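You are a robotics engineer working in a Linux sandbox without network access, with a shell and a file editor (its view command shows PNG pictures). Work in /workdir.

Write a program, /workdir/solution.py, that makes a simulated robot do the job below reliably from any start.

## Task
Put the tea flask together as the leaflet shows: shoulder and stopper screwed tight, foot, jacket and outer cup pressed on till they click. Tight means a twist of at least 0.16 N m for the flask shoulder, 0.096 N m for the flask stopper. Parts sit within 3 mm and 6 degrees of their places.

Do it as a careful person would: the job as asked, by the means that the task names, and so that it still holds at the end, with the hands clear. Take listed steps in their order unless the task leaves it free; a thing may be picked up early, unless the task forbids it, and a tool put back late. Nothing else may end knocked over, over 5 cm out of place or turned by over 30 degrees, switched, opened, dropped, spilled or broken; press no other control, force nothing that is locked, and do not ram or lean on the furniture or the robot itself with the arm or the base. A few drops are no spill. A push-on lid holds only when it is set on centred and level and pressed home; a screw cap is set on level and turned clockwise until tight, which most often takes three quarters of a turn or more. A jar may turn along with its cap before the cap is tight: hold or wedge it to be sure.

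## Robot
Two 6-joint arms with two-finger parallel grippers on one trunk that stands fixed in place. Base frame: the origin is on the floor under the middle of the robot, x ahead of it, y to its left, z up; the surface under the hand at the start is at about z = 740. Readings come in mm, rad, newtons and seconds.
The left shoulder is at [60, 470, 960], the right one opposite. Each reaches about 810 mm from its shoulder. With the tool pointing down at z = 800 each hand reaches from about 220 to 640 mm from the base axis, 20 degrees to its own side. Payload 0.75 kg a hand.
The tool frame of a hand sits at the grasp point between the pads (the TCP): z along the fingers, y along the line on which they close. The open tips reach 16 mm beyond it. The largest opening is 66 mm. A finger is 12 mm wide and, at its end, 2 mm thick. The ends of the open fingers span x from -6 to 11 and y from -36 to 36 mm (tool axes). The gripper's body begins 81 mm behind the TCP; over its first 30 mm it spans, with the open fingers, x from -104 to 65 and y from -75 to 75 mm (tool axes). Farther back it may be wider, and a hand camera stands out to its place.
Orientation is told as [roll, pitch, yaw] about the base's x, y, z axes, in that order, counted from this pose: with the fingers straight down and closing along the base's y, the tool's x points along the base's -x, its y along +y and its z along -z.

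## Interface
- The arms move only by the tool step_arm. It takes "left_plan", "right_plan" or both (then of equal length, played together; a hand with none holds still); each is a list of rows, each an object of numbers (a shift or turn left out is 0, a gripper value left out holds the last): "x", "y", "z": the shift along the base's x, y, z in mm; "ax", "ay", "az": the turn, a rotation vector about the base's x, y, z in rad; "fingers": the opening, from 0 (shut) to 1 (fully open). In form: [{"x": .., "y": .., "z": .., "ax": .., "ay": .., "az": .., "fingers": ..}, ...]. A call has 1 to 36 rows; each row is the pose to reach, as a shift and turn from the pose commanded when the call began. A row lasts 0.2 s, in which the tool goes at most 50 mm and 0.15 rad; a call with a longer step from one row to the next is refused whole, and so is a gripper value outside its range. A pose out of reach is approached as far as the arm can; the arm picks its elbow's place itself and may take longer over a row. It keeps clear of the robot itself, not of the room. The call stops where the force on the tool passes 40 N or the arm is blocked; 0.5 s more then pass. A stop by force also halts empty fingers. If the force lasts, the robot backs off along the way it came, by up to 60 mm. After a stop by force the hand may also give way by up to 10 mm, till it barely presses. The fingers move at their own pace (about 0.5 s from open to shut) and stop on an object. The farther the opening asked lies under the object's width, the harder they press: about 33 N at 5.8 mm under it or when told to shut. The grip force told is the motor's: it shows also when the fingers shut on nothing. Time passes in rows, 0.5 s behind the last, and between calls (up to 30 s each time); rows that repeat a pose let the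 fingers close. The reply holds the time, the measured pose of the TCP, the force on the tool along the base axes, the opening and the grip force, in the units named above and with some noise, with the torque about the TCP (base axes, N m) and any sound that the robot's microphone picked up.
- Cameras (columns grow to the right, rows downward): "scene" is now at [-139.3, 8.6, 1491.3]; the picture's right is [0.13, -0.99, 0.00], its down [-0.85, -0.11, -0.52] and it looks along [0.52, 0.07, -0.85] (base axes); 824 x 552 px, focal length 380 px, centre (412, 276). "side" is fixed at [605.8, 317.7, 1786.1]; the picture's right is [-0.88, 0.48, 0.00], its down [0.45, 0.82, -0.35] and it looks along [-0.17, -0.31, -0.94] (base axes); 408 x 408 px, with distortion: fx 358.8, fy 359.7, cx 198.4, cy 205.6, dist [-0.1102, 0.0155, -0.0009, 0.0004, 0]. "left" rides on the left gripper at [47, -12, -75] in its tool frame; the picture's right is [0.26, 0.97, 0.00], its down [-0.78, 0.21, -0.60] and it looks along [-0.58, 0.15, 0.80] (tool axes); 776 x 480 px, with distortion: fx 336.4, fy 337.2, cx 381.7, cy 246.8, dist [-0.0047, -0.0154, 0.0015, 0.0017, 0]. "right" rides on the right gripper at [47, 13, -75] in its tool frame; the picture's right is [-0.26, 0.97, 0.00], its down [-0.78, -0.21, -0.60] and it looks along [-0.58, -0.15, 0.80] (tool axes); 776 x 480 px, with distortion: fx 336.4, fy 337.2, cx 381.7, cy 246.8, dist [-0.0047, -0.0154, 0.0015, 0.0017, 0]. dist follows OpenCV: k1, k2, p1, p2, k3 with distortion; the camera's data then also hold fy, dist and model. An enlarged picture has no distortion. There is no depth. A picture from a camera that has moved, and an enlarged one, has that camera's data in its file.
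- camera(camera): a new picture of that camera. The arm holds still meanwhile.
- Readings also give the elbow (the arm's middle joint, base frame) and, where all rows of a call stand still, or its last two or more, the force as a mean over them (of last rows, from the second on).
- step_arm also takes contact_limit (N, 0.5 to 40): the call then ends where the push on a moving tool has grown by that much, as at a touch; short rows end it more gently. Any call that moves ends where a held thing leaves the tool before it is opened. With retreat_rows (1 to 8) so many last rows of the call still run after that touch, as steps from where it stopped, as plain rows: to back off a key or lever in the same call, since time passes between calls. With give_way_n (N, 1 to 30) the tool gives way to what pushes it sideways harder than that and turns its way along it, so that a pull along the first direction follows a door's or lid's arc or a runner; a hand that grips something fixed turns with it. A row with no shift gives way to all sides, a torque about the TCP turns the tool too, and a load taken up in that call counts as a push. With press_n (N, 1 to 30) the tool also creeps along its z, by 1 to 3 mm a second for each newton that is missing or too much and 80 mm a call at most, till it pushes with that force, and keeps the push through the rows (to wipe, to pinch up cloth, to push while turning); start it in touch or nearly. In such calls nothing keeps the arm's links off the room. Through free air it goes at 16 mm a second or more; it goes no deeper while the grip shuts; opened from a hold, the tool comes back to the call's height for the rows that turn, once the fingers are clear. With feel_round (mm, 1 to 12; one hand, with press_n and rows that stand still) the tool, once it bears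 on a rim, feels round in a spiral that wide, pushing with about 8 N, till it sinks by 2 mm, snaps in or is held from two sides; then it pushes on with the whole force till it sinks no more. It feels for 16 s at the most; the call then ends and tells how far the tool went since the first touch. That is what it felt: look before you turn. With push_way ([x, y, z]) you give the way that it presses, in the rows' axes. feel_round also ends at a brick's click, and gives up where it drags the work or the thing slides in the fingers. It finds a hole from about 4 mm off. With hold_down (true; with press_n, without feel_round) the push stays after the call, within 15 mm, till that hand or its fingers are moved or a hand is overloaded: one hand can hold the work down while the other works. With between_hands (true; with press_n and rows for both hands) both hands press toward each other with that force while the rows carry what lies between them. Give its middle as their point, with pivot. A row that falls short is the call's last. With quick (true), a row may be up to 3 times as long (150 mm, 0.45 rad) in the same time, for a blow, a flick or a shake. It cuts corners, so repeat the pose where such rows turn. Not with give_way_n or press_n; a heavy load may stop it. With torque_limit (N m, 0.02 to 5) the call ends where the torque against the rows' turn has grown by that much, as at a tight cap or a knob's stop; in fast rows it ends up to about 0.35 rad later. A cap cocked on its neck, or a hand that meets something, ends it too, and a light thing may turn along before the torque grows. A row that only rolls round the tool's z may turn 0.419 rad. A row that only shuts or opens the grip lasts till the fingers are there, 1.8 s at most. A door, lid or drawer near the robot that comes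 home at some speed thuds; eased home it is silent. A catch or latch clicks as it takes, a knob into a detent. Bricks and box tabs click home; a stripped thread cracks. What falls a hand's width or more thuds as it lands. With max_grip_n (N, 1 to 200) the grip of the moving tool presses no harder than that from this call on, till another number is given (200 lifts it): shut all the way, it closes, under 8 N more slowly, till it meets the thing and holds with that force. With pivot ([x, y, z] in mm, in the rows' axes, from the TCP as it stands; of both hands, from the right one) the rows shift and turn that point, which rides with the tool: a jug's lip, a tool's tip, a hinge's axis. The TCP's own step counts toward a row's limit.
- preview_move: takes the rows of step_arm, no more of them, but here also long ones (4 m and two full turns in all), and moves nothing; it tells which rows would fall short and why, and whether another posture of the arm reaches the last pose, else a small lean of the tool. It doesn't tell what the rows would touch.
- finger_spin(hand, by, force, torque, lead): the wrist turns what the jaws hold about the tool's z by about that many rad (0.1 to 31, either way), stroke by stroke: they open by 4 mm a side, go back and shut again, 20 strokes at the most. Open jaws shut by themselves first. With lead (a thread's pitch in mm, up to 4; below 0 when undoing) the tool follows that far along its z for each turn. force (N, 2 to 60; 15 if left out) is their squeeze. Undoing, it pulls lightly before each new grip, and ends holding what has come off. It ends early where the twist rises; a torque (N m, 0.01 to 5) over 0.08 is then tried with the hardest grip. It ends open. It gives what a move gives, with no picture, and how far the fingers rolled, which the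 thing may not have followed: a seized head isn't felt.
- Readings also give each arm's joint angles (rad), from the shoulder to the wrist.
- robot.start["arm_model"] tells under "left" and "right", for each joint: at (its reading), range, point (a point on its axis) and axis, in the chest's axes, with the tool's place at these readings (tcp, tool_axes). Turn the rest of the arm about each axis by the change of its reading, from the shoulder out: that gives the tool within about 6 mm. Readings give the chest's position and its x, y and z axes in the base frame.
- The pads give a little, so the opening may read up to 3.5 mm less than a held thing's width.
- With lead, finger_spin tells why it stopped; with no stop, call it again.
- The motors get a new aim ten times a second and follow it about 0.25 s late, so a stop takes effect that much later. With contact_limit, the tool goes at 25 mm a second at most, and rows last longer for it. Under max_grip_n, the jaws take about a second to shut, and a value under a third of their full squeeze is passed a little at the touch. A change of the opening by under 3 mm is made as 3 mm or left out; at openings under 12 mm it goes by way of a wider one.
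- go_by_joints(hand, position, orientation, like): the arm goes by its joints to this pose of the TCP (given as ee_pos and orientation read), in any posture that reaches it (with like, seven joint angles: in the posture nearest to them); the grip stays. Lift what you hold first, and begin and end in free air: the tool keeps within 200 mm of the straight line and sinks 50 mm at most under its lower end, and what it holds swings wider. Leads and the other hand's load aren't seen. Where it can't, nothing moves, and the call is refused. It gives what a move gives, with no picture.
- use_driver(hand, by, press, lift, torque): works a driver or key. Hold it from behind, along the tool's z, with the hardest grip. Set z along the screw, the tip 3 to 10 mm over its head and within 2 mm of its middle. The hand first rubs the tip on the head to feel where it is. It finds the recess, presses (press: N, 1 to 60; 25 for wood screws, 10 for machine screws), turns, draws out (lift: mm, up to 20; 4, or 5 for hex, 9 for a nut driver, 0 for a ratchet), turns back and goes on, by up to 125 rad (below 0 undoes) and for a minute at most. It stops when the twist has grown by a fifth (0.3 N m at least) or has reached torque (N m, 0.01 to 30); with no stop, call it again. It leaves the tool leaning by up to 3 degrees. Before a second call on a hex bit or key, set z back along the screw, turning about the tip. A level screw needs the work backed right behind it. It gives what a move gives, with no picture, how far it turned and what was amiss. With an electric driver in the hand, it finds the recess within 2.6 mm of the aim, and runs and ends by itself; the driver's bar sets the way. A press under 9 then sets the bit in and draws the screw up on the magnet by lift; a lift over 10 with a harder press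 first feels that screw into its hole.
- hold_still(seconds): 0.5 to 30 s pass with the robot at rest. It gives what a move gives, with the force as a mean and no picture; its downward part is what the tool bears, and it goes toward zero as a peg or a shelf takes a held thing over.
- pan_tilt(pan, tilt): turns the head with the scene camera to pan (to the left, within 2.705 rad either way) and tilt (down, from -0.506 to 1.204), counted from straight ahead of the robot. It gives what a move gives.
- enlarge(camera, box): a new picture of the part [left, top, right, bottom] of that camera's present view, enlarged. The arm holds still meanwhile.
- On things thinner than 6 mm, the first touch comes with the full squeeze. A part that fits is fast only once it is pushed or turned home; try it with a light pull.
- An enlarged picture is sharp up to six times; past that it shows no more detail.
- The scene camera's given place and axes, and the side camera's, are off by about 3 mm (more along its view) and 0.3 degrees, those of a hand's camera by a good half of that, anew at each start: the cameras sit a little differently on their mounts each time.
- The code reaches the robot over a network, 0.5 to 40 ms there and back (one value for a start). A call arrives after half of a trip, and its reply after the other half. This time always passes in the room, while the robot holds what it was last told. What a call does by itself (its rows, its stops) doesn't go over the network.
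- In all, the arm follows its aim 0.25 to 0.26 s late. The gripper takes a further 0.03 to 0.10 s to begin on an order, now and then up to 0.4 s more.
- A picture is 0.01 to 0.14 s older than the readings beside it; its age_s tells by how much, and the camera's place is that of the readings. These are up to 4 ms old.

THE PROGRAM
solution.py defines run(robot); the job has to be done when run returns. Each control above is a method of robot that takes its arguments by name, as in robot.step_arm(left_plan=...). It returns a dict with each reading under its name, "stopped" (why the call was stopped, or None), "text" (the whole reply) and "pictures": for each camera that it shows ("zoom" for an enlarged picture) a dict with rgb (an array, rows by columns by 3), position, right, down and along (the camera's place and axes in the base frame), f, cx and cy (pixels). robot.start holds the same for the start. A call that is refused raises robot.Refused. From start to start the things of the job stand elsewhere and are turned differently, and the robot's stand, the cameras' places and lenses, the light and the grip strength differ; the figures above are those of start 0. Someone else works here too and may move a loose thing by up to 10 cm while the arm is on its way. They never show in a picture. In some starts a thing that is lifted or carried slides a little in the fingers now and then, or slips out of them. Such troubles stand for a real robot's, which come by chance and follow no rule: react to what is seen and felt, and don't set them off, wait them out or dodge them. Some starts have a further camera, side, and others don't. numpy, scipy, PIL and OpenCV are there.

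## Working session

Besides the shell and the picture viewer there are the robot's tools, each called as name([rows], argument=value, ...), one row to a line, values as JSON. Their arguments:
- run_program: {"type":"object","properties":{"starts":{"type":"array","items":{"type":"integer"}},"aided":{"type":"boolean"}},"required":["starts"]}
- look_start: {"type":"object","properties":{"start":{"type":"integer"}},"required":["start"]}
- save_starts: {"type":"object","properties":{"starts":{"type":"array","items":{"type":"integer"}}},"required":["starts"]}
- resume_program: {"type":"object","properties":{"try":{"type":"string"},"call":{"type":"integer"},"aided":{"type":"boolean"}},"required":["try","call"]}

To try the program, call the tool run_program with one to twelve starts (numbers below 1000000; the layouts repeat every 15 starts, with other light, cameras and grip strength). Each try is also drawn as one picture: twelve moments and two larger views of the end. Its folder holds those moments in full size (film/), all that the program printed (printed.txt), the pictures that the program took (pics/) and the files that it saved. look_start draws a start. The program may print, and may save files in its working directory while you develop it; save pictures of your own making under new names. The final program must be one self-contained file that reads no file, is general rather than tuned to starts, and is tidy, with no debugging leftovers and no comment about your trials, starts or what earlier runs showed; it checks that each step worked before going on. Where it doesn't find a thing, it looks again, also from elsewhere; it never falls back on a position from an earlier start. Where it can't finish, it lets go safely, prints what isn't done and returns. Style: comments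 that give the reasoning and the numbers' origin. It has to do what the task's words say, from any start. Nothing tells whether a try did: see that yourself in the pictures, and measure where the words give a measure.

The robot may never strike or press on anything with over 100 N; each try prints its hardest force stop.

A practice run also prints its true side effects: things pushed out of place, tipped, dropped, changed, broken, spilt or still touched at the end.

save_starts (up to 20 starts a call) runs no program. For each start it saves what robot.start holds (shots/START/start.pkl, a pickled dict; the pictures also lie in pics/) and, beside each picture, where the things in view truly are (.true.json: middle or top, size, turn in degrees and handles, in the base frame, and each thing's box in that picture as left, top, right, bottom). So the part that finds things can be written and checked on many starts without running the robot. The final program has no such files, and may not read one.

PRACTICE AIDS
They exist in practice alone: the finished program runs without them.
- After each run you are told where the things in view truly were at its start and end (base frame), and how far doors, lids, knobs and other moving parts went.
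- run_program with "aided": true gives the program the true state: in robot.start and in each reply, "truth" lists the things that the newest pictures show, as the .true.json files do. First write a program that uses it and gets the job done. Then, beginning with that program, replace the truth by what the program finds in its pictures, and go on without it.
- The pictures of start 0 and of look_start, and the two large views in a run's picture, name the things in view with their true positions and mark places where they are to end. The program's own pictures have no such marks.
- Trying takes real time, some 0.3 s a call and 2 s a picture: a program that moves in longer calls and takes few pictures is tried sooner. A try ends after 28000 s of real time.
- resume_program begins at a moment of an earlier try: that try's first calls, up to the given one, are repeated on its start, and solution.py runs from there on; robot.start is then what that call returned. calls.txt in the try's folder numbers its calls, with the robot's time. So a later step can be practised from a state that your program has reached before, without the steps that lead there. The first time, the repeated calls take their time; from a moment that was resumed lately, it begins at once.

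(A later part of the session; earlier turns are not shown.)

```bash
cd /workdir/dev; cat src/70_handle.py src/60_survey.py
```

```text
# ---------------------------------------------------------------- handling

# Resting there, the arms leave the scene camera a free view of the table.
REST = {'left': pose((340, 640, 1020), DOWN), 'right': pose((320, -540, 1020), DOWN)}
TABLE_MIDDLE = np.array([500.0, 150.0, TABLE])
# On the way down through free air, friction reads as 2 to 3 N; so many N more are a touch.
TOUCH = 3.2


class Handler:
    """Finds parts, takes them and sets them down."""

    def __init__(self, robot):
        self.robot = robot
        self.left, self.right = self.arms = Arm(robot, 'left'), Arm(robot, 'right')
        self.bench = Bench(self.left, self.right)
        self.eyes, self.watching, self.all_seen = None, None, False
        restore(self)  #dbg

    def get_ready(self):
        for arm in self.arms:
            arm.settle(arm.posture(REST[arm.name]))
            arm.fingers(OPEN)
        self.eyes = Eyes(self.robot, self.arms)
        for arm in self.arms:
            self.eyes.calibrate(arm)

    # ---- moving about

    def travel(self, arm, T):
        goal = arm.posture(T)
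        if goal is None:
            raise Trouble(f'the {arm.name} arm cannot reach there')
        if arm is self.right:
            self.watching = None
        route = self.bench.route(arm, goal)
        arm.expect(goal)
        arm.swing(route)

    def resting(self, arm):
        return norm(arm.T[:3, 3] - REST[arm.name][:3, 3]) < 40

    def rest(self, but=None):
        for arm in self.arms:
            if arm is not but and not self.resting(arm):
                self.travel(arm, REST[arm.name])

    # ---- finding

    def neighbours(self, point, but=()):
        return [thing.body() for thing in self.bench.things()
                if thing not in but and norm((thing.centre - point)[:2]) < 170]

    def flask(self, middle, but=None, slide=3):
        """What is built so far as one body, which leans as its last part does and may have slid."""
        parts = [part for part in self.bench.built if part is not but]
        T = pose(self.bench.site, turn_onto(Z, parts[-1].axis))
        shapes = [shape.moved(carried(inv(T) @ part.T, shape.at) - shape.at) for part in parts for shape in part.shapes]
        return Body(shapes, T, (slide, slide, 0), 0, carried(inv(T), middle))

    def find_flask(self, view):
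        """The flask in the picture, with or without the next part on it, whichever fits better."""
        bench = self.bench
        following = bench.parts[len(bench.built)]
        more = [shape.moved(following.seat * Z) for shape in following.shapes[:1]]
        for reach, enough in ((20, 0.6), (120, 0.6), (4, 0.35)):
            flasks = [self.flask(bench.site / 2 + bench.built[-1].centre / 2, slide=reach) for _ in range(2)]
            flasks[1].shapes = flasks[1].shapes + more
            supports = [search([view], [flask], [], [(flask, flask, on_table(reach))]) for flask in flasks]
            log('flask', flasks[0].offset()[:2], flasks[1].offset()[:2], np.array(supports))  #dbg
            if max(supports) > enough:
                flask = flasks[np.argmax(supports)]
                bench.slide_flask(flask.offset()[:3])
                return flask
        raise Trouble('the flask is not to be seen standing')

    def survey(self):
        """Finds everything anew, large parts first, with the arms out of the way."""
        bench = self.bench
        self.rest()
        ground, found = Ground(self.eyes.overview()), []
        keep_overview(ground.view)  #dbg
        if bench.built:
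            found.append(self.find_flask(ground.view))
            ground.explain(found[0])
        for part in sorted(bench.parts[len(bench.built):], key=lambda part: -part.radius * part.height):
            was = part.T  #dbg
            T = ground.find(part, found, part.fallen)
            if T is None and not part.fallen:
                T = ground.find(part, found, True)
            if T is None:
                T = ground.find(part, found, False, fringe=True)
            # What was on the flask, or where the flask now hides it, is taken to be there still.
            if T is not None or not (bench.on_flask(part) or (ground.hides(part) and not part.fallen)):
                part.T = T
            if T is not None:
                part.fallen |= not part.long and part.axis[2] < 0.7
                found.append(part.body())
                ground.explain(found[-1])
            if was is None or part.T is None or norm(was - part.T) > 4: log('found', part.name, None if part.T is None else (part.centre, part.axis), true(part))  #dbg
        lumps, walls = ground.obstacles()
        bench.lumps = lumps + [lump for lump in bench.lumps if ground.hides(lump)]
        # A part that has not been found may be among the walls, so these are kept only once all are.
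        if not self.all_seen:
            bench.walls, self.all_seen = walls, all(part.T is not None for part in bench.parts)
        show('survey', [ground.view], found + [lump.body() for lump in bench.lumps])  #dbg

    def glance(self):
        """Someone may have moved any part: if one that is in view is missing, all are looked for."""
        view, bodies = self.eyes.from_head(TABLE_MIDDLE, 850), [thing.body() for thing in self.bench.things()]
        for part in self.bench.loose():
            body, others = part.body((1.5, 1.5, 0)), [body for body in bodies if body.shapes is not part.shapes]
            fit([view], [body], others, (2, 1.4, 1))
            support, count = view.support(body, others)
            if count and support < 0.5: log('glance', part.name, support, count)  #dbg
            if count > 14 and support < 0.3:
                return self.survey()

    def locate(self, part):
        """Looks for a part where it has been set down, which is blind work and may be 25 mm off."""
        view = self.eyes.from_head(part.centre, 280)
        body, others = part.body((15, 15, 0), (0, 0, 0.1)), self.neighbours(part.centre, [part])
        support = search([view], [body], others, [(body, body, on_table(35))])
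        show(f'locate {part.name}', [view], [body], others)  #dbg
        log('locate', part.name, body.offset()[:2], support, true(part))  #dbg
        if support > 0.75:
            part.T = body.T
        else:
            self.survey()

    def seek(self, part):
        """Looks with the hands' cameras where the scene camera does not see: behind the flask,
        along the robot's deck and in the far corners."""
        bench = self.bench
        for target in [bench.site[:2] + (170, 30)] * bool(bench.built) + [(260, 200), (260, -150), (620, 450), (620, -220)]:
            arm, target = self.left if target[1] > 50 else self.right, np.r_[target, TABLE]
            outward = bearing(target - arm.shoulder)
            options = [(abs(aside), pose(target + 320 * Z - 210 * level(outward + aside), tool_axes(outward + aside)))
                       for aside in (0, 0.5, -0.5, 1, -1)]
            T = cheapest(options, lambda T: bench.rate(arm, [T], OPEN))[0]
            if T is not None:
                self.travel(arm, T)
                ground, others = Ground(self.eyes.from_hand(arm, target, 2000)), [thing.body() for thing in bench.things()]
                for body in others:
                    ground.explain(body)
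                part.T = ground.find(part, others, True)
                show(f'seek {part.name}', [ground.view], [] if part.T is None else [part.body()])  #dbg
                self.rest()
                if part.T is not None:
                    return
        raise Trouble(f'the {part.name} is nowhere to be seen')

    # ---- taking and setting down

    def sight(self, arm, part, reach, wider=False):
        """Finds the part in the hand's own picture, which shows where the hand truly is."""
        size = 1.4 * max(2 * part.radius, part.height) + 30 + 2 * reach
        # The wrist's play swings the hand sideways: the height of one that points down is known best.
        spread = reach / 3 * np.array([1, 1, 0.35 + 0.65 * norm(arm.T[:2, 2])])
        view = self.eyes.from_hand(arm, part.centre, size, spread, reach / 8 * DEG)
        bodies, others = [part.body()], self.neighbours(part.centre, [part, *self.bench.built])
        if self.bench.built:
            (bodies if self.bench.on_flask(part) else others).append(self.flask(part.centre, but=part, slide=0))
        # A search goes sideways; where it fails, the camera may be nearer or farther than thought.
        outcomes = []
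        for nearer in (0, 0.5, -0.5):
            view.T = shifted(view.first, nearer * reach * view.first[:3, 2])
            outcomes.append((search([view], bodies, others, [(bodies[-1], view, sideways(view, reach))]), view.T))
            if outcomes[-1][0] > 0.86:
                break
        support, view.T = max(outcomes, key=lambda outcome: outcome[0])
        show(f'sight {part.name}', [view], bodies, others)  #dbg
        log('sight', arm.name, part.name, view.offset()[:3], view.offset()[3:] / DEG, 'support', support)  #dbg
        if support > 0.56:
            self.eyes.learn(arm, view)
        elif wider:
            self.sight(arm, part, reach + 20)
        else:
            raise Trouble(f'the {part.name} is not where it was')

    def steer(self, arm, part, grip, back, tolerance):
        """Moves and looks till the fingers are that far back from the grip, within the tolerance."""
        for attempt in range(6):
            goal = backed(part.T @ grip.tool, back)
            miss = carried(inv(goal), carried(arm.T, TIP)) - TIP
            tilt = angle_between(arm.T[:3, 2], goal[:3, 2])
            log('  miss', back, miss, tilt / DEG)  #dbg
            if np.abs(miss * [1, 1, 0.8]).max() < tolerance * (1 + attempt / 5) and tilt < tolerance * DEG:
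                return
            arm.home_in(goal, TIP, tolerance)
            self.sight(arm, part, 8)
        raise Trouble(f'the hand does not get round the {part.name}')

    def close_in(self, arm, part, grip):
        """Brings the open fingers round the part in three stages, looking at each."""
        self.travel(arm, backed(part.T @ grip.tool, grip.depth + 35))
        arm.fingers(opening_for(grip.width))
        # A part that is not found has most likely been moved, but not in the flask or at a second go.
        self.sight(arm, part, 28, wider=self.bench.on_flask(part) or bool(self.bench.misses))
        for back, tolerance in ((grip.depth + 35, 7.0), (grip.depth + 6, 1.8), (0, 1.1)):
            self.steer(arm, part, grip, back, tolerance)
        arm.remember(part.centre)

    def grasp(self, arm, part, grip):
        self.close_in(arm, part, grip)
        arm.fingers(0, part.squeeze)
        log('gripped', part.name, arm.opening, grip.width)  #dbg
        # The pads give, so the opening reads up to 3.5 mm too little.
        if not max(grip.width - 6, 0.3) < arm.opening < grip.width + 1.5:
            raise Trouble(f'the fingers missed the {part.name}')
        arm.held, arm.grip, part.taken = part, inv(arm.T) @ part.T, grip

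    def take(self, arm, part, grip):
        self.rest(but=arm)
        try:
            self.grasp(arm, part, grip)
        except Trouble:
            # After a second failure it may be that the part does not lie the way it seems to.
            part.fallen |= bool(self.bench.misses)
            self.bench.misses.append(part.T @ grip.tool)
            raise
        if not self.bench.on_flask(part):
            part.source = part.T
        arm.slide(shifted(arm.T, 40 * Z))
        self.check_grip(arm)

    def check_grip(self, arm):
        """Measures how the part lies in the fingers. The soft boot goes oval there and fits poorly."""
        part = arm.held
        view = self.eyes.from_hand(arm, part.centre, 1.4 * max(2 * part.radius, part.height) + 40)
        for reach in (5, 15):
            body = part.body(0.4 * reach, 0.6 * reach * DEG)
            support = search([view], [body], [], [(body, body, sideways(view, reach))])
            show(f'held {part.name}', [view], [body])  #dbg
            log('held', part.name, body.offset()[:3], body.offset()[3:] / DEG, support, arm.opening, true(part))  #dbg
            if support > 0.3 and part.name == 'boot':
                return
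            if support > 0.6:
                part.T, arm.grip = body.T, inv(arm.T) @ body.T
                return
        raise Trouble(f'the {part.name} has slid in the fingers')

    def lower(self, arm, depths, touch=TOUCH):
        """Goes down to these depths in turn; tells whether it came to bear on something."""
        start, free = arm.tool(arm.aim), [3.5]
        for depth in depths:
            arm.slide(shifted(start, -depth * Z), touching=True, free_yaw=True)
            log('  lower', depth, arm.T[:3, 3] - start[:3, 3] + depth * Z, arm.force)  #dbg
            if arm.force[2] > np.median(free) + touch or arm.T[2, 3] - start[2, 3] + depth > 5:
                arm.bear(shifted(start, (arm.T[2, 3] - start[2, 3]) * Z), 0)
                return True
            free.append(max(arm.force[2], 2))
        return False

    def let_go(self, arm, depth):
        """Opens the fingers and draws them back clear of the part."""
        arm.held = None
        arm.fingers(opening_for(arm.opening))
        arm.slide(backed(arm.T, depth + 25))

    def set_down(self, arm, goal):
        part = arm.held
        self.rest(but=arm)
        self.travel(arm, shifted(goal, 40 * Z) @ inv(arm.grip))
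        arm.slide(shifted(goal, 14 * Z) @ inv(arm.grip))
        if not self.lower(arm, np.arange(2, 42, 2.5)):
            raise Trouble(f'the {part.name} did not meet the table')
        part.T = pose(np.r_[part.T[:2, 3], goal[2, 3]], goal[:3, :3])
        self.let_go(arm, part.taken.depth)
        arm.slide(shifted(arm.T, 50 * Z), pace=20)

    def ferry(self, part, plan):
        arm, grip, goal = plan
        log('ferry', part.name, arm.name, 'lean', angle_between(-Z, (part.T @ grip.tool)[:3, 2]) / DEG, part.centre, '->', goal[:3, 3])  #dbg
        self.take(arm, part, grip)
        self.set_down(arm, goal)
        self.locate(part)

    def make_room(self, part, needed, possible):
        for other, spots in self.bench.hindrances(part, needed, possible):
            plan = self.bench.plan_ferry(other, spots, lambda: True)
            if plan:
                return self.ferry(other, plan)
        # Where nothing can be moved out of the way, less room has to do, or a grip that has failed.
        if self.bench.near < NEAR / 2:
            raise Trouble(f'the hands have no room to work on the {part.name}')
        self.bench.near, self.bench.misses = self.bench.near - 3, []

    def bring(self, part, spots, wanted):
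        """One step toward having the part on one of the spots, lying as is wanted: straight there,
        or to where it lies handy, or else something that is in the way goes."""
        def planned():
            return bench.plan_ferry(part, spots, wanted) or (not handy() and bench.plan_ferry(part, bench.spots(part, 720), handy))
        bench, handy = self.bench, functools.partial(self.bench.handy, part)
        plan = planned()
        if plan:
            return self.ferry(part, plan)
        # To reach far, a hand leans, and then lies low on the near side of the part.
        toward = min((arm.shoulder - part.centre for arm in self.arms), key=norm)
        under_hand = part.centre + np.clip(norm(toward[:2]) - 600, 0, 110) * level(bearing(toward))
        lanes = bench.lanes()[slice(2) if handy() else slice(2, 4)]
        self.make_room(part, np.array([part.centre, under_hand, *lanes]), planned)
# ------------------------------------------------------------------ survey

CELL, LUMP_HEIGHT = 2.0, 25.0
# Colours relative to the table's, which takes out the light and the camera's cast: the
# logarithms of brightness, of red over green and of blue over green. Measured in pictures.
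STEEL, BLACK, ORANGE = (-0.25, -0.07, 0.15), (-1.28, -0.06, 0.17), (-0.37, 0.56, -0.47)
COLOURS = {'boot': (-0.56, -0.11, 0.22), 'foot': BLACK, 'cushion': (-0.23, 0.07, -0.88), 'liner': STEEL,
           'jacket': ORANGE, 'loop': (-0.7, -0.34, 0.65), 'gasket': (-0.38, -0.62, -0.32), 'strainer': STEEL,
           'shoulder': BLACK, 'stopper': (-0.58, 0.91, 0.1), 'inner cup': (0.26, -0.05, 0.08), 'outer cup': ORANGE}


def disc(diameter):
    return cv2.getStructuringElement(cv2.MORPH_ELLIPSE, (int(diameter / CELL) | 1,) * 2)


def opened(mask, diameter):
    """The mask without what is narrower than that. Beyond its border it counts as set."""
    margin = int(diameter / CELL)
    whole = cv2.morphologyEx(np.pad(mask, margin, constant_values=True).astype('u1'), cv2.MORPH_OPEN, disc(diameter))
    return whole[margin:-margin, margin:-margin] > 0


def widened(mask, by):
    return cv2.dilate(mask.astype('u1'), disc(2 * by)) > 0


def resting_poses(part):
    """The kinds of pose in which a part may rest, each kind with its odds: short parts are laid
    out upright, and lie otherwise only after a fall. Flat rings land flat."""
    yaws, kinds = spin(Z, np.arange(24) * 15 * DEG), []
    if not part.long:
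        kinds.append((1.0, yaws if len(part.shapes) > 1 else yaws[:1]))
    if not part.wall:
        kinds.append((1.0 if part.long else 0.8, yaws @ turn(np.pi / 2 * Y)))
    if not part.long and not part.wall:
        kinds.append((0.8, [turn(np.pi * X)]))
    return [(odds, [part.resting(R) for R in turns]) for odds, turns in kinds]


class Ground:
    """A picture redrawn on the table's plane, in which parts are found by colour and shape.

    busy    the cells that are not bare table     large  those of them that are far wider than a part
    area    the cells that are searched           known  those hidden by something that has been found
    """

    def __init__(self, view):
        self.view, self.eye = view, view.T[:3, 3]
        x, y = np.meshgrid(np.arange(140, 1000, CELL), np.arange(-520, 820, CELL), indexing='ij')
        self.points = np.stack([x, y, np.full_like(x, TABLE)], -1)
        self.rays = (self.points - self.eye) / norm(self.points - self.eye, axis=2, keepdims=True)
        pixels, depths = view.project(self.points)
        seen = (depths > 1) & ((pixels > 1) & (pixels < view.size - 2)).all(2)
        logs = np.log(cv2.remap(cv2.blur(view.rgb, (3, 3)), pixels.astype('f4'), None, cv2.INTER_LINEAR) + 15.0)
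        logs = logs @ np.array([[1 / 3, 1, 0], [1 / 3, -1, -1], [1 / 3, 0, 1]])
        # The table fills most of the area, and its colour changes smoothly across it.
        terms = np.stack([(x / 500) ** i * (y / 500) ** j for i in range(3) for j in range(3 - i)], -1)
        inside = seen & (x > 250) & (x < 700) & (y > -400) & (y < 650)
        self.colours = logs - np.median(logs[inside], 0)
        for _ in range(3):
            plain = inside & (norm(self.colours / [0.2, 0.06, 0.06], axis=2) < 1)
            self.colours = logs - terms @ np.linalg.lstsq(terms[plain], logs[plain], None)[0]
        # Shadows only darken the table.
        self.busy = ~seen | (norm((self.colours + [0.2, 0, 0]) / [0.42, 0.1, 0.085], axis=2) > 1)
        labels = cv2.connectedComponents(opened(~self.busy, 14).astype('u1'))[1]
        solid = labels != np.bincount(labels[inside & (labels > 0)]).argmax()
        # A wide disc cuts corners, and a narrow one puts them back.
        self.large = opened(solid, 50) & widened(opened(solid, 170), 40)
        self.known = np.zeros_like(seen)
        self.area = seen & (x > AREA[0][0]) & (x < AREA[0][1]) & (y > AREA[1][0]) & (y < AREA[1][1])
        for blocker in view.blockers:
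            self.area[self.area] = ~blocker.hides(self.points[self.area], self.eye)

    def shape_of(self, body):
        """The cells that the body covers."""
        sight = body.centre - self.eye
        extent = max(norm(np.abs(shape.at + shape.section[:, 1:] * Z - body.middle) + shape.radius * (X + Y), axis=1).max()
                     for shape in body.shapes)
        near = self.rays @ unit(sight) > np.cos(extent / norm(sight))
        near[near] = body.hides(self.points[near] - Z, self.eye)
        return near

    def explain(self, body):
        self.known |= widened(self.shape_of(body), 3)

    def hides(self, thing):
        """Whether the place where the thing last was is largely behind what has been found."""
        shape = thing.T is not None and self.shape_of(thing.body())
        return np.any(shape) and self.known[shape].mean() > 0.4

    def under(self, cell, height):
        """The place on the table of what shows in that cell from that height."""
        point = self.points[cell]
        return (point + (self.eye - point) * height / (self.eye[2] - TABLE)) * [1, 1, 0]

    def overlaps(self, match, body, reach=15):
        """How well (0 to 1) the body's shape covers a patch of the matching colour and no more,
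        at the best of the shifts up to so many cells, and that shift. In `match` a cell is 2
        where the colour is right, 1 where it is not, and 0 where that cannot be told."""
        shape = self.shape_of(body)
        if not shape.any():
            return 0.0, np.zeros(3)
        y, x, width, height = cv2.boundingRect(shape.astype('u1'))

        def cut(cells, margin):
            return np.pad(cells, 20)[x + 20 - margin:x + 20 + height + margin, y + 20 - margin:y + 20 + width + margin].astype('f4')
        shape, match, free = cut(shape, 5), cut(match > 1, 5 + reach), cut(match > 0, 5 + reach)
        inside, around, visible = (cv2.matchTemplate(cells, mask, cv2.TM_CCORR) for cells, mask in
                                   ((match, shape), (match, widened(shape, 9).astype('f4')), (free, shape)))
        scores = inside / (np.maximum(visible, 0.6 * shape.sum()) + 2 * (around - inside))
        best = np.unravel_index(scores.argmax(), scores.shape)
        return scores.max(), CELL * np.r_[np.subtract(best, reach), 0]

    def guesses(self, part, match, kinds):
        """Rough poses, with their odds, in which the part would cover patches of its colour."""
        width = 0.5 * np.sqrt(part.radius * max(part.radius, part.height))
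        patches, middle = cv2.GaussianBlur((match > 1).astype('f4'), (0, 0), width / CELL), part.height / 2 * Z
        found = []
        for _ in range(8):
            cell = np.unravel_index(patches.argmax(), patches.shape)
            if patches[cell] < 0.1:
                break
            patches[norm(self.points - self.points[cell], axis=2) < 2.2 * part.radius] = 0
            for odds, poses in kinds:
                place = self.under(cell, carried(poses[0], middle)[2] - TABLE)
                tries = [(*self.overlaps(match, Body(part.shapes, shifted(T, place), middle=middle)), T) for T in poses]
                for overlap, shift, T in sorted(tries, key=lambda one: -one[0])[:4 if odds == 1 else 2]:
                    found.append((overlap, odds, shifted(T, place + shift)))
        found.sort(key=lambda one: -one[0])
        best = [[one for one in found if one[1] == odds][:12] for odds in sorted({odds for odds, _ in kinds})]
        return [(odds, T) for overlap, odds, T in itertools.chain(*best) if overlap > 0.3]

    def find(self, part, others, fallen, fringe=False):
        """The part's pose, or None. Colour tells where to try, and its edges decide. A part close
        before something large merges with it: in that `fringe` the edges must fit well."""
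        spread = [0.7, 0.09, 0.12] + 0.22 * norm(COLOURS[part.name][1:]) * (Y + Z)
        free = self.area & ~self.known & (widened(~self.large, 80) if fringe else ~self.large)
        match = free * (1 + ((norm((self.colours - COLOURS[part.name]) / spread, axis=2) < 1) & self.busy))
        best, found = 0, None
        for odds, T in self.guesses(part, match, resting_poses(part)[:3 if fallen else 1]):
            # On its side, a part with a collar lies aslant, a short one more so.
            lying = (abs(T[2, 2]) < 0.7) * (1 if part.long else 2)
            body = Body(part.shapes, T, (10, 10, 0.7 * lying), (0.02 * lying, 0.02 * lying, 0.15), part.height / 2 * Z)
            search([self.view], [body], others, [(body, body, on_table(8 if lying else 22))])
            (support, count), overlap = self.view.support(body, others), self.overlaps(match, body, 1)[0]
            # A pose that explains more edges counts for more. A squat part has much the same outline
            # whichever way it lies, so after a fall the inner edges count too.
            inner, more = self.view.support(body, others, inner=True) if fallen else (0, 0)
            score = odds * overlap * ((support - 0.55) * count + max(inner - 0.4, 0) * more)
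            STATS.append((part.name, round(float(score), 2), round(float(support), 2), (round(float(overlap), 2), round(inner, 2), more), body.centre.round(), body.T[:3, 2].round(2)))  #dbg
            if (support > 0.8 and count > 20 if fringe else support > 0.66) and overlap > 0.3 and score > best:
                best, found = score, body.T
        return found

    def obstacles(self):
        """What is neither table nor part: low lumps, and the ground taken by the tall things
        that stand at the back."""
        left_over = opened((self.busy | self.large) & ~self.known, 22)
        beside = widened(self.large, 15)
        count, labels = cv2.connectedComponents((left_over & self.area & ~beside).astype('u1'))
        lumps = []
        for blob in (labels == label for label in range(1, count)):
            # Its top, the brightest face and as high as the wooden block's, lies over ground that it covers.
            light = self.colours[..., 0]
            top = self.under(opened(blob & (light > np.median(light[blob]) - 0.1), 10), LUMP_HEIGHT)
            top = top[(blob | self.known)[tuple(((top - self.points[0, 0])[:, :2] / CELL).round().astype(int).clip(0).T)]]
            if len(top) * CELL ** 2 > 1000:
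                lumps.append(Lump(top, LUMP_HEIGHT))
        walls = self.points[::4, ::4][(left_over & beside & (self.points[..., 0] > 600))[::4, ::4]]
        return lumps, cKDTree(walls[:, :2])
```

```bash
cd /workdir/dev; cat src/80_fit.py; cat exp.py; cat build.py
```

```text
# ----------------------------------------------------------------- fitting

# mm per rad: both threads go down 4 mm a turn, for a turn and a half.
LEAD = 4 / (2 * np.pi)


class Fitter(Handler):
    """The left hand puts every part in. The right one lends it a view from the side, and holds
    the flask while it screws."""

    def watch(self, height):
        """Brings the right hand's camera to look at the flask at that height, from nearly level,
        through the gap between its open fingers. Tells whether it had to move."""
        if self.watching is not None and abs(self.watching - height) < 45:
            return False
        arm, middle = self.right, self.bench.site + height * Z
        camera = self.eyes.mounts[arm.name][:3, 3]
        options = []
        for aside, lean, distance in itertools.product((0, 15, -15, 30, -30), (46, 38, 30, 22), (225, 260)):
            R = tool_axes(bearing(middle - arm.shoulder) + aside * DEG, lean * DEG)
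            T = pose(middle - R @ (camera + distance * unit(TIP - camera)), R)
            options.append((0.1 * abs(aside) + 0.3 * (46 - lean) + 0.05 * distance, T))
        T = cheapest(options, lambda T: self.bench.rate(arm, [T], OPEN))[0]
        if T is None:
            raise Trouble('the right hand finds no place to look from')
        self.travel(arm, T)
        if arm.opening < OPEN - 3:
            arm.fingers(OPEN)
        self.watching = height
        return True

    def hung(self, part, views, flask):
        """Fits for a ring that hangs on a rim by one side; it then slants by about 25 degrees."""
        for side in map(level, np.arange(8) * 45 * DEG):
            T = pose(flask.T[:3, 3] + (part.gates[-1] - 9) * Z + 4 * side, turn(25 * DEG * np.cross(Z, side)) @ part.goal[:3, :3])
            body = Body(part.shapes, T, 4, 10 * DEG, part.height / 2 * Z)
            try_places(views, [flask, body], [], [(body, body, 5 * np.eye(3))])
            log('  hung', body.offset()[:3], angle_between(body.T[:3, 2], Z) / DEG, np.ravel([view.support(body, [flask]) for view in views]))  #dbg
            yield body

    def inspect(self, part, height, reach):
        """Measures the part, which may be `reach` mm off, and its host from two sides."""
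        bench, host = self.bench, self.bench[part.host]
        moved = self.watch(height)
        middle = bench.site + (height + 5) * Z
        wide = moved or reach > 25
        views = [self.eyes.from_hand(self.right, middle, 220 if wide else 160, *((8, 2.5 * DEG) if wide else (1.5, 0.4 * DEG))),
                 self.eyes.from_head(middle, 200)]
        flask = self.flask(middle, slide=12 if reach > 25 else 3)
        loose = part.body(reach / 2, min(reach / 3, 3 + reach / 10) * DEG)
        others = self.neighbours(middle, [part, *bench.built])
        if reach > 25:
            search(views[1:], [flask], [loose, *others], [(flask, flask, on_table(20))])
        search(views, [flask, loose], others, [(flask, views[0], sideways(views[0], 35 if wide else 6)),
                                               (loose, loose, reach * np.eye(3))])
        # Nothing can lie under its seat: such a fit has taken the wrong edges.
        sunk = TABLE + part.seat - loose.T[2, 3]
        if sunk > 3:
            loose = Body(part.shapes, shifted(loose.T, (sunk + 1) * loose.T[:3, 2]), 2, 2 * DEG, loose.middle)
            search(views, [flask, loose], others, [(loose, loose, 4 * np.eye(3))])
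        if part.wall and not self.left.held and min(view.support(loose, [flask])[0] for view in views) < 0.85:
            loose = max([loose, *self.hung(part, views, flask)], key=lambda body: evidence(views, body, [flask], 0.5))
        # The host has some play of its own; the liner, which stands on its pip, may lean.
        slid, lean = flask.offset()[:3], (2 * DEG, 2 * DEG, 0) if host.name == 'liner' else 0
        bodies = [Body(host.shapes, shifted(host.T, slid), (1, 1, 0.5), lean), loose]
        if len(bench.built) > 1:
            flask = self.flask(middle, host)
            flask.T = shifted(flask.T, slid)
            bodies.append(flask)
        fit(views, bodies, others, (4, 3, 2, 1.4, 1, 1))
        supports = np.array([[view.support(body, bodies + others) for body in (loose, flask)] for view in views])
        show(f'inspect {part.name}', views, bodies, others)  #dbg
        log('inspect', part.name, 'flask', flask.offset()[:2], 'host', bodies[0].offset()[:2], 'loose', loose.offset()[:3], loose.offset()[3:] / DEG, 'cam', views[0].offset()[:3], views[0].offset()[3:] / DEG, supports[..., 0].ravel(), supports[..., 1].ravel().astype(int), 'H', np.array([v.support(bodies[0], bodies + others) for v in views]).ravel(), angle_between(bodies[0].T[:3, 2], Z) / DEG)  #dbg
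        # The flask's own edges may bear out two thirds of a part that is not there, and more of a sunk one.
        sure = self.left.held or (evidence(views, loose, bodies + others, 0.7) > 0 and loose.T[2, 3] > TABLE + part.seat - 3)
        if not sure or supports[0, 0, 1] == 0 or (supports[..., 0] < 0.5)[supports[..., 1] > 20].any():
            if reach > 25:
                raise Trouble(f'the {part.name} cannot be made out at the flask')
            return self.inspect(part, height, 32)
        bench.slide_flask(flask.offset()[:3])
        host.T, part.T = shifted(bodies[0].T, -bodies[0].offset()[2] * Z), loose.T
        self.eyes.learn(self.right, views[0])
        if moved:
            self.right.remember(middle)
        if self.left.held:
            self.left.learn(part.T @ inv(self.left.grip))
            self.left.grip = inv(self.left.T) @ part.T

    def in_line(self, part, height):
        """The part's pose at that height, in line with its host. The liner may lean a little:
        what goes over it follows the line from its mouth to the foot."""
        host = self.bench[part.host]
        top = carried(host.T, host.height * Z)
        axis = unit(top - self.bench['foot'].T[:3, 3]) if host.name == 'liner' else Z
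        base = top + min(TABLE + height - top[2], 0) * axis
        return pose(np.r_[base[:2], TABLE + height], turn_onto(part.axis, axis) @ part.T[:3, :3])

    def line_up(self, part, height, tolerance):
        arm = self.left
        for attempt in range(9):
            goal = self.in_line(part, height)
            miss, tilt = part.T[:3, 3] - goal[:3, 3], angle_between(part.axis, goal[:3, 2])
            log('  line', height, miss, tilt / DEG, arm.force)  #dbg
            if norm(miss[:2]) < tolerance * (1 + attempt / 8) and abs(miss[2]) < 2 + tolerance and tilt < 1.5 * tolerance * DEG:
                return
            if abs(miss[2]) < 1.5:
                goal[2, 3] = part.T[2, 3]
            arm.home_in(goal @ inv(arm.grip), arm.grip[:3, 3], tolerance + 1.5 * Z, free_yaw=not part.wall)
            self.inspect(part, height, 5)
        raise Trouble(f'the {part.name} does not come in line')

    def sink(self, part):
        """Lowers the part from its last gate till it bears, in small steps past the rim under it.
        Tells whether it has passed that."""
        arm, gate = self.left, part.gates[-1]
        rim = part.T[2, 3] - TABLE - gate + 3
        # The gasket has to wedge on the neck, or it tips off when it is let go.
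        borne = self.lower(arm, np.arange(rim - 1, rim + 7, 1.8), TOUCH if part.pinch else 2 * TOUCH)
        if part.name == 'loop':
            # Held by its eye, it tips with hardly any force if its far side lands on the rim.
            self.inspect(part, gate - 10, 6)
            log('loop tips', angle_between(part.axis, Z) / DEG, true(part))  #dbg
            if angle_between(part.axis, Z) > 2.8 * DEG:
                return False
        # A ring that is held by its wall goes no farther, for the fingertip inside it meets the rim.
        if part.pinch and not borne:
            self.lower(arm, np.r_[np.arange(part.excess, 1, -5)[::-1], part.excess + np.array([2.5, 5, 7.5])])
        self.inspect(part, (gate + part.seat) / 2, 5)
        log('landed', part.name, part.excess, true(part))  #dbg
        return part.entered

    def enter(self, part):
        """Brings the part through its narrowest entry. The clearance of about 1 mm is little more
        than the arm's play, so where the part lands on the rim it is lifted and lined up anew."""
        arm, gate = self.left, part.gates[-1]
        for _ in range(6):
            self.line_up(part, gate, 0.8)
            arm.remember(part.centre)
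            if self.sink(part):
                return
            arm.slide(shifted(arm.T, 6 * Z))
            self.inspect(part, gate, 5)
        raise Trouble(f'the {part.name} does not go in')

    def offer(self, part):
        """Carries the part over the flask and lowers it in till it bears."""
        arm = self.left
        goal, hover = self.bench.mounting(part, arm.grip)[0], part.gates[0] + 15
        if goal is None:
            raise Trouble(f'the left hand has no room to put the {part.name} in')
        part.goal = goal
        self.travel(arm, shifted(goal, hover * Z) @ inv(arm.grip))
        if not part.long:
            self.check_grip(arm)
        self.inspect(part, hover - 10, 24 if part.long else 18)
        self.line_up(part, hover, 6)
        for gate in part.gates[:-1]:
            self.line_up(part, gate, 2.0 if part.long else 1.3)
        self.enter(part)

    def press(self, arm, most, travel):
        """Pushes straight down, harder and harder, following the part as it goes in, till it has
        gone that far, has clicked, or bears `most` N. Friction takes up to 15 N of what is ordered."""
        line = arm.tool(arm.aim)
        top, push, last = arm.T[2, 3], 0, arm.T[2, 3]
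        for _ in range(30):
            if arm.T[2, 3] > last - 1:
                push += 3.5
            if push > most + 15 or arm.force[2] > most or 'snap' in arm.heard or top - arm.T[2, 3] > travel:
                break
            last = arm.T[2, 3]
            arm.bear(shifted(line, (last - line[2, 3]) * Z), push)
            log('  press', push, arm.T[:3, 3] - line[:3, 3], arm.force)  #dbg
        arm.bear(shifted(line, (arm.T[2, 3] - line[2, 3]) * Z), 1)

    def push_down(self, part):
        """Pushes a part home with two fingertips, one on either side of its axis. A ring that is
        held at one side cocks and jams; pushed like this it slides."""
        arm, R = self.left, tool_axes(VIEW_HEADING)
        way = max(part.excess + part.radius * norm(part.axis[:2]) + 4, 12)
        T = pose(np.r_[carried(part.T, part.height * Z)[:2], TABLE + part.seat + part.height + way] - R @ TIP, R)
        self.close_in(arm, part, Grip(0, inv(part.T) @ T, part.prod - 18, 0))
        self.lower(arm, np.arange(2, way + 3, 2.5))
        self.press(arm, part.push, arm.T[2, 3] - T[2, 3] + way + 2)
        part.fast = part.click and 'snap' in arm.heard
        reach, short = 5 + max(part.excess, 0), carried(arm.T, TIP)[2] - TABLE - part.seat - part.height
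        if short < max(part.excess / 2, 4):
            part.T = self.in_line(part, part.seat)
        arm.slide(shifted(T, 15 * Z))
        self.inspect(part, part.seat + 10, reach)

    def straighten(self, part):
        """Sets a long part upright that leans in its seat. The push keeps the flask from going along."""
        arm = self.left
        start, base, way = arm.T, part.T[:3, 3], turn_vector(turn_onto(part.axis, Z))
        for share in np.linspace(0, 1, int(norm(way) / (1.5 * DEG)) + 2):
            arm.bear(turned(start, turn(share * way), base), 12)
            log('  straighten', share, part.axis, arm.force)  #dbg

    def hold_flask(self):
        """The right hand takes the jacket from the side, under the loop."""
        grip = self.bench.plan_hold()
        if grip is None:
            raise Trouble('the right hand has no room to hold the flask')
        self.grasp(self.right, self.bench['jacket'], grip)
        self.right.held = None

    def stroke(self, part):
        """Turns the wrist clockwise, following the thread down, till the part is tight or the wrist
        runs out. Gives the angle and whether it is tight: that is at twice the twist asked, on top
        of the 0.08 N m that the wrist's friction may read as. At the thread's end the twist rises
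        by 3 N m a rad, so the steps are small wherever that may be near."""
        arm, angle, tight = self.left, 0.0, False
        while not tight and arm.aim[5] < HIGHEST[5] - 0.2:
            step = 0.06 if angle < 0.3 or arm.moment[2] > 0.13 else 0.2
            q = arm.solve(shifted(arm.tool(arm.aim), -LEAD * step * Z), arm.aim)
            arm.follow([arm.aim, q + step * np.eye(6)[5]], touching=True)
            angle, tight = angle + step, arm.moment[2] > 2 * part.twist + 0.08
            if arm.moment[2] > 0.13: log('  turn', angle, arm.force, arm.moment[2], true(part))  #dbg
        return angle, tight

    def screw(self, part):
        """Screws the part on while the right hand holds the flask. The open hand sags as the wrist
        goes back, so each new grip is found with the camera. A fingertip that rubs feels like a
        tight thread: the part counts as tight only when it also resists a new grip at once."""
        arm, grip = self.left, part.taken
        self.hold_flask()
        arm.held = None
        for _ in range(6):
            angle, tight = self.stroke(part)
            part.fast = tight and angle < 1
            part.T = self.in_line(part, part.seat + max(part.excess - LEAD * angle, 0))
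            arm.fingers(opening_for(grip.width))
            log('stroke', angle, tight, part.excess, true(part))  #dbg
            if part.fast:
                break
            arm.swing([np.r_[arm.aim[:5], LOWEST[5] + 0.3]])
            part.T = pose(part.T[:3, 3], tool_axes(bearing(-arm.T[:, 0])) @ grip.tool[:3, :3].T)
            self.sight(arm, part, 10)
            self.steer(arm, part, grip, 0, 1.1)
            arm.fingers(0)
        self.let_go(self.right, 40)

    def drive_home(self, part, give=1.5):
        """Screws or presses the part that has entered to its seat, and lets it go. Under a push
        the fingers may go that much farther than the part."""
        arm = self.left
        if part.twist:
            self.screw(part)
        elif part.click:
            self.press(arm, part.push, part.excess + 8)
            part.fast = 'snap' in arm.heard
        elif part.excess > 1.3 and not part.wall:
            self.press(arm, part.push, part.excess + give)
        self.let_go(arm, part.taken.depth + (20 if part.long else 0))
        doubt, part.T = abs(part.excess), shifted(part.T, max(-part.excess, 0) * Z)
        self.inspect(part, part.seat + 10, 6 + doubt)

    def misfit(self, part):
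        """How far the part is beside its place, and by what angle it slants."""
        return norm((part.T - self.in_line(part, part.seat))[:2, 3]), angle_between(part.axis, Z)

    def seated(self, part):
        """The task allows 3 mm and 6 degrees; the pictures are good to about 1 mm and 1 degree.
        A part that is down at its seat is centred by it. The liner has to be more exact: the
        jacket goes over it, and the gasket and strainer rest on it."""
        aside, tilt = self.misfit(part)
        log('seated?', part.name, aside, part.excess, tilt / DEG, part.fast, true(part))  #dbg
        if part.click or part.twist:
            return part.fast and abs(part.excess) < 2.5
        high, askew = (1.5, 1.4) if part.long else (2.3, 5)
        return aside < 4.2 and -2.5 < part.excess < high and tilt < askew * DEG
_run = run
def inject(seed):
    r, send, count = np.random.default_rng(seed), Arm.send, [0]
    def send2(self, orders, fingers=None, **k):
        if self.held and len(orders) > 4 and count[0] < 4 and r.random() < 0.075:
            count[0] += 1
            send(self, orders[:max(int(len(orders) * r.uniform(0.3, 1.0)), 2)])
            log('INJECT', self.held.name, self.held.centre, self.held.axis)
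            part, self.held = self.held, None
            send(self, [self.order] * 4, min(self.opening + 8, OPEN))
            send(self, [self.order] * 4, 0)
            part.T, part.fallen = None, True
            raise Trouble('injected')
        send(self, orders, fingers, **k)
    Arm.send = send2
def run(robot):
    inject(int(abs(sum(robot.start['pictures']['scene']['position'])) * 1000))
    _run(robot)
"""python3 build.py final | python3 build.py KEY=VALUE ..."""
import glob, sys
src = [open(f).read().strip('\n') for f in sorted(glob.glob('/workdir/dev/src/*.py'))]
text = '\n\n\n'.join(src) + '\n'
if sys.argv[1:] == ['final']:
    text = ''.join(l for l in text.splitlines(True) if not l.rstrip().endswith('#dbg'))
else:
    cfg = dict(EXP='None', RESUME='None', STOP_AFTER='None', SITE='(390, 120)'); cfg.update(a.split('=', 1) for a in sys.argv[1:])
    text += '\n\n' + ''.join(f'{k} = {v}\n' for k, v in cfg.items()) + open('/workdir/dev/hooks.py').read() + (open('/workdir/dev/exp.py').read() if cfg['EXP'] != 'None' else '')
compile(text, 'solution.py', 'exec')
open('/workdir/solution.py', 'w').write(text); print(len(text.splitlines()), 'lines')
```

```bash
cd /workdir/dev; python3 build.py final; cat lg.sh ctx.sh dr.sh; grep -n -m1 -B25 -A32 CRASH ../runs/035_start204/log.txt | cut -c1-200
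```

```text
2271 lines
#!/bin/bash
# lg.sh RUN FROM TO PATTERN [width]
awk -v a=$2 -v b=$3 '$1+0>=a && $1+0<=b' /workdir/runs/$1/log.txt | grep -E "$4" | sed -E 's/size \[[^]]*\]//; s/\.0([],])/\1/g; s/\[ +/[/g; s/ +/ /g' | cut -c1-${5:-130}
ctx () 
{ 
    n=$(grep -n -m1 "$2" ../runs/$1/log.txt | cut -d: -f1);
    sed -n "$((n-$3)),$((n+$4))p" ../runs/$1/log.txt | sed -E 's/size \[[^]]*\]//; s/\.0([],])/\1/g; s/\[ +/[/g; s/ +/ /g; s/array//g' | cut -c1-150
}
#!/bin/bash
export OMP_NUM_THREADS=1 OPENBLAS_NUM_THREADS=1
a=();b=();i=0; for n in "$@"; do if ((i++%2)); then a+=($n); else b+=($n); fi; done
python3 dry.py "${a[@]}" > /tmp/d1.txt & python3 dry.py "${b[@]}" > /tmp/d2.txt; wait; sort -n /tmp/d1.txt /tmp/d2.txt | cut -c1-330
203-297   miss 37.50 [ -1.25   0.13 -28.39] 0.60
204-299 sight left jacket [-0.14  0.33 -0.66] [-0.05 -0.05 -0.03] support 0.88
205-299   miss 37.50 [-1.14  0.40 -0.38] 0.49
206-299   miss 0 [ -1.14   0.40 -37.88] 0.49
207-305 sight left jacket [ 0.83  0.99 -0.30] [-0.33  0.01  0.07] support 0.78
208-305   miss 0 [-0.82 -1.05  1.04] 0.49
209-306 gripped jacket 57.30 58.60
210-307 INJECT jacket [519.71 615.08 773.69] [0.44 0.90 0.02]
211-309 TROUBLE jacket injected
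212-321 flask [-0.51 -0.12] [ 2.73 -3.86] [0.92 0.49]
213-321 found jacket (array([513.35, 602.46, 772.07]), array([-0.43, -0.90, -0.03])) TRUE [522.0, 616.0, 771.0] size [65.0, 65.0, 158.0] tilt 89 yaw -32.0 z [731.0, 811.0]
214-321 ==== checkpoint jacket sim 527.4 real 539 cpu 90
215-326 sight left jacket [-0.79  0.14 -1.96] [-0.59  1.09  1.12] support 0.64
216-326   miss 66.50 [ 0.84 -0.32  1.60] 0.65
217-326   miss 37.50 [  0.84  -0.32 -27.40] 0.65
218-328 sight left jacket [-0.57 -1.10 -0.04] [ 0.38 -0.16 -0.11] support 0.64
219-328   miss 37.50 [-0.07 -0.68  0.24] 0.38
220-328   miss 0 [ -0.07  -0.68 -37.26] 0.38
221-333 sight left jacket [-0.56 -0.09  0.82] [ 0.32 -0.27  0.02] support 0.62
222-333   miss 0 [-0.09  0.62 -0.32] 0.51
223-334 gripped jacket 57.30 58.60
224-336 held jacket [ 0.51 -0.87 -0.18] [ 0.12 -0.06  0.15] 0.63 57.30 TRUE [523.0, 615.0, 809.0] size [65.0, 65.0, 158.0] tilt 89 yaw -32.0 z [769.0, 848.0]
225-339 INJECT jacket [ 409.93  172.82 1098.33] [-0.04 -0.02  1.00]
226-340   !! step_arm ['heard: thud'] None
227-341 TROUBLE jacket injected
228:343 CRASH Traceback (most recent call last):
229-  File "solution.py", line 2285, in build
230-    self.recover()
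231-    ~~~~~~~~~~~~^^
232-  File "solution.py", line 2266, in recover
233-    self.free_hands()
234-    ~~~~~~~~~~~~~~~^^
235-  File "solution.py", line 2256, in free_hands
236-    self.draw_back(arm)
237-    ~~~~~~~~~~~~~~^^^^^
238-  File "solution.py", line 2249, in draw_back
239-    self.let_go(arm, 40)
240-    ~~~~~~~~~~~^^^^^^^^^
241-  File "solution.py", line 1815, in let_go
242-    arm.slide(backed(arm.T, depth + 25))
243-    ~~~~~~~~~^^^^^^^^^^^^^^^^^^^^^^^^^^^
244-  File "solution.py", line 864, in slide
245-    self.follow(path, touching)
246-    ~~~~~~~~~~~^^^^^^^^^^^^^^^^
247-  File "solution.py", line 836, in follow
248-    self.send(orders)
249-    ~~~~~~~~~^^^^^^^^
250-  File "solution.py", line 2397, in send2
251-    send(self, orders, fingers, **k)
252-    ~~~~^^^^^^^^^^^^^^^^^^^^^^^^^^^^
253-  File "solution.py", line 816, in send
254-    reply = self.robot.step_arm(**{self.name + '_plan': rows}, **options)
255-  File "solution.py", line 2337, in call
256-    reply = getattr(self.r, name)(**kw)
259-           ~~~~~~~~~~~~^^
```

```bash
cd /workdir/dev; for r in 035_start206 035_start207 035_start210; do echo == $r; grep -n -m1 -B14 -A1 "missed the gasket" ../runs/$r/log.txt | grep -v "trace" | cut -c1-190; done; echo; grep -h "gripped gasket" ../runs/03[15]*/log.txt | cut -c1-80
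```

```text
== 035_start206
380-568   hung [-0.42  1.59 -5.48] 22.53 [  0.36 194.00   0.32 207.00]
381-568   hung [-3.91  1.50 -8.31] 26.44 [  0.42 141.00   0.50 167.00]
382-568 inspect loop flask [-0.36 -0.14] host [0.37 0.09] loose [-0.82 -0.81 -1.10] [ 0.66 -0.45 -2.20] cam [ 0.29  0.53 -0.36] [-0.03 -0.05  0.01] [0.96 0.85 0.84 0.80] [144 100 197 183] H 
383-568 seated? loop 0.73 -0.63 0.78 False TRUE [623.0, -208.0, 748.0] size [98.0, 68.0, 16.0] tilt 0 yaw -75.0 z [740.0, 756.0]
384-568 ==== checkpoint gasket sim 1081.9 real 1301 cpu 331
385-575 sight left gasket [4.16 0.84 5.12] [0.32 2.08 0.55] support 0.98
386-575   miss 37.50 [ 1.71  3.76 -1.89] 1.93
387-575   miss 8.50 [  1.71   3.76 -30.89] 1.93
388-577 sight left gasket [-0.72  0.08  0.03] [-0.07  0.11 -0.05] support 0.98
389-577   miss 8.50 [ 0.31 -0.79  1.65] 0.33
390-577   miss 0 [ 0.31 -0.79 -6.85] 0.33
391-583 sight left gasket [-0.14  0.02  0.21] [ 0.03  0.14 -0.01] support 0.98
392-583   miss 0 [ 0.34 -0.50 -0.26] 0.12
393-584 gripped gasket 0.00 5.30
394:584 TROUBLE gasket the fingers missed the gasket
395-600 flask [-0.06 -0.02] [-0.09 -0.04] [0.87 0.85]
== 035_start207
282-420 inspect loop flask [0.12 0.06] host [-0.11 -0.02] loose [ 0.14 -0.19  0.27] [-0.23  0.28 -0.18] cam [ 0.35  0.41 -0.74] [ 0.10 -0.12 -0.01] [0.96 0.92 0.94 0.84] [144 103 131 193] H 
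283-420 landed loop 0.03 TRUE [383.0, 141.0, 890.0] size [98.0, 68.0, 16.0] tilt 0 yaw 30.0 z [882.0, 899.0]
284-424 inspect loop flask [0.04 0.03] host [-0.26 -0.11] loose [ 0.02 -0.04 -0.28] [ 0.13  0.04 -0.31] cam [-0.07  0.13 -0.06] [-0.01 -0.02 -0.03] [0.97 0.91 0.95 0.87] [156 103 164 221] H 
285-424 seated? loop 0.36 -0.25 0.44 False TRUE [383.0, 141.0, 890.0] size [98.0, 68.0, 16.0] tilt 0 yaw 30.0 z [882.0, 898.0]
286-424 ==== checkpoint gasket sim 692.7 real 707 cpu 111
287-430 sight left gasket [ 2.00 -2.66  3.59] [ 0.95  0.89 -0.13] support 0.98
288-430   miss 37.50 [-0.77 -2.23 -1.17] 1.46
289-430   miss 8.50 [ -0.77  -2.23 -30.17] 1.46
290-433 sight left gasket [-0.01 -0.02  0.39] [ 0.43  0.09 -0.00] support 0.97
291-433   miss 8.50 [ 1.79 -0.24  0.06] 0.87
292-433   miss 0 [ 1.79 -0.24 -8.44] 0.87
293-439 sight left gasket [-0.19 -0.30  0.58] [ 0.28  0.02 -0.06] support 0.94
294-439   miss 0 [ 0.00  0.40 -0.50] 0.23
295-440 gripped gasket 0.00 5.30
296:440 TROUBLE gasket the fingers missed the gasket
297-452 flask [0.11 0.03] [0.17 0.01] [0.94 0.92]
== 035_start210
256-390 inspect loop flask [0.46 0.05] host [-0.21 -0.12] loose [-0.03  0.74  1.48] [-0.78  0.80  0.05] cam [-0.07  0.01  0.36] [-0.05  0.06 -0.05] [0.91 0.91 0.97 0.84] [146 102 151 189] H 
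257-390 landed loop 1.07 TRUE [355.0, 102.0, 891.0] size [98.0, 68.0, 16.0] tilt 2 yaw 29.0 z [881.0, 901.0]
258-394 inspect loop flask [-0.34 -0.01] host [-0.19 -0.08] loose [-0.81 -0.36 -1.06] [ 1.15 -0.88 -1.08] cam [-0.82  0.80 -0.23] [ 0.07  0.04 -0.32] [0.96 0.94 0.96 0.88] [167 102 198 213] 
259-394 seated? loop 0.32 -0.00 0.32 False TRUE [355.0, 102.0, 890.0] size [98.0, 68.0, 16.0] tilt 0 yaw 29.0 z [882.0, 898.0]
260-394 ==== checkpoint gasket sim 686.1 real 772 cpu 145
261-400 sight left gasket [ 3.58 -0.64  1.67] [ 0.61  2.14 -0.12] support 0.99
262-400   miss 37.50 [ 2.72 -0.03  2.55] 2.58
263-400   miss 8.50 [  2.72  -0.03 -26.45] 2.58
264-402 sight left gasket [-1.51  0.02 -0.22] [-0.21 -0.18  0.01] support 0.99
265-402   miss 8.50 [ 1.11 -0.58  0.79] 0.05
266-402   miss 0 [ 1.11 -0.58 -7.71] 0.05
267-405 sight left gasket [-0.63 -0.13 -0.40] [-0.23 -0.14 -0.02] support 0.98
268-405   miss 0 [ 0.26 -0.95  0.42] 0.39
269-406 gripped gasket 0.00 5.30
270:406 TROUBLE gasket the fingers missed the gasket
271-419 flask [-0.05 -0.07] [ 0.00 -0.06] [0.89 0.87]

451 gripped gasket 5.00 5.30
386 gripped gasket 5.90 5.30
485 gripped gasket 5.00 5.30
518 gripped gasket 5.20 5.30
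514 gripped gasket 5.00 5.30
410 gripped gasket 5.50 5.30
445 gripped gasket 5.20 5.30
427 gripped gasket 4.90 5.30
456 gripped gasket 5.90 5.30
464 gripped gasket 5.00 5.30
445 gripped gasket 5.70 5.30
398 gripped gasket 5.70 5.30
459 gripped gasket 5.00 5.30
491 gripped gasket 5.00 5.30
37 gripped gasket 5.00 5.30
472 gripped gasket 5.10 5.30
445 gripped gasket 5.00 5.30
536 gripped gasket 5.80 5.30
451 gripped gasket 5.80 5.30
482 gripped gasket 5.20 5.30
584 gripped gasket 0.00 5.30
615 gripped gasket 5.60 5.30
440 gripped gasket 0.00 5.30
466 gripped gasket 4.80 5.30
619 gripped gasket 5.00 5.30
650 gripped gasket 5.20 5.30
406 gripped gasket 0.00 5.30
432 gripped gasket 3.80 5.30
```

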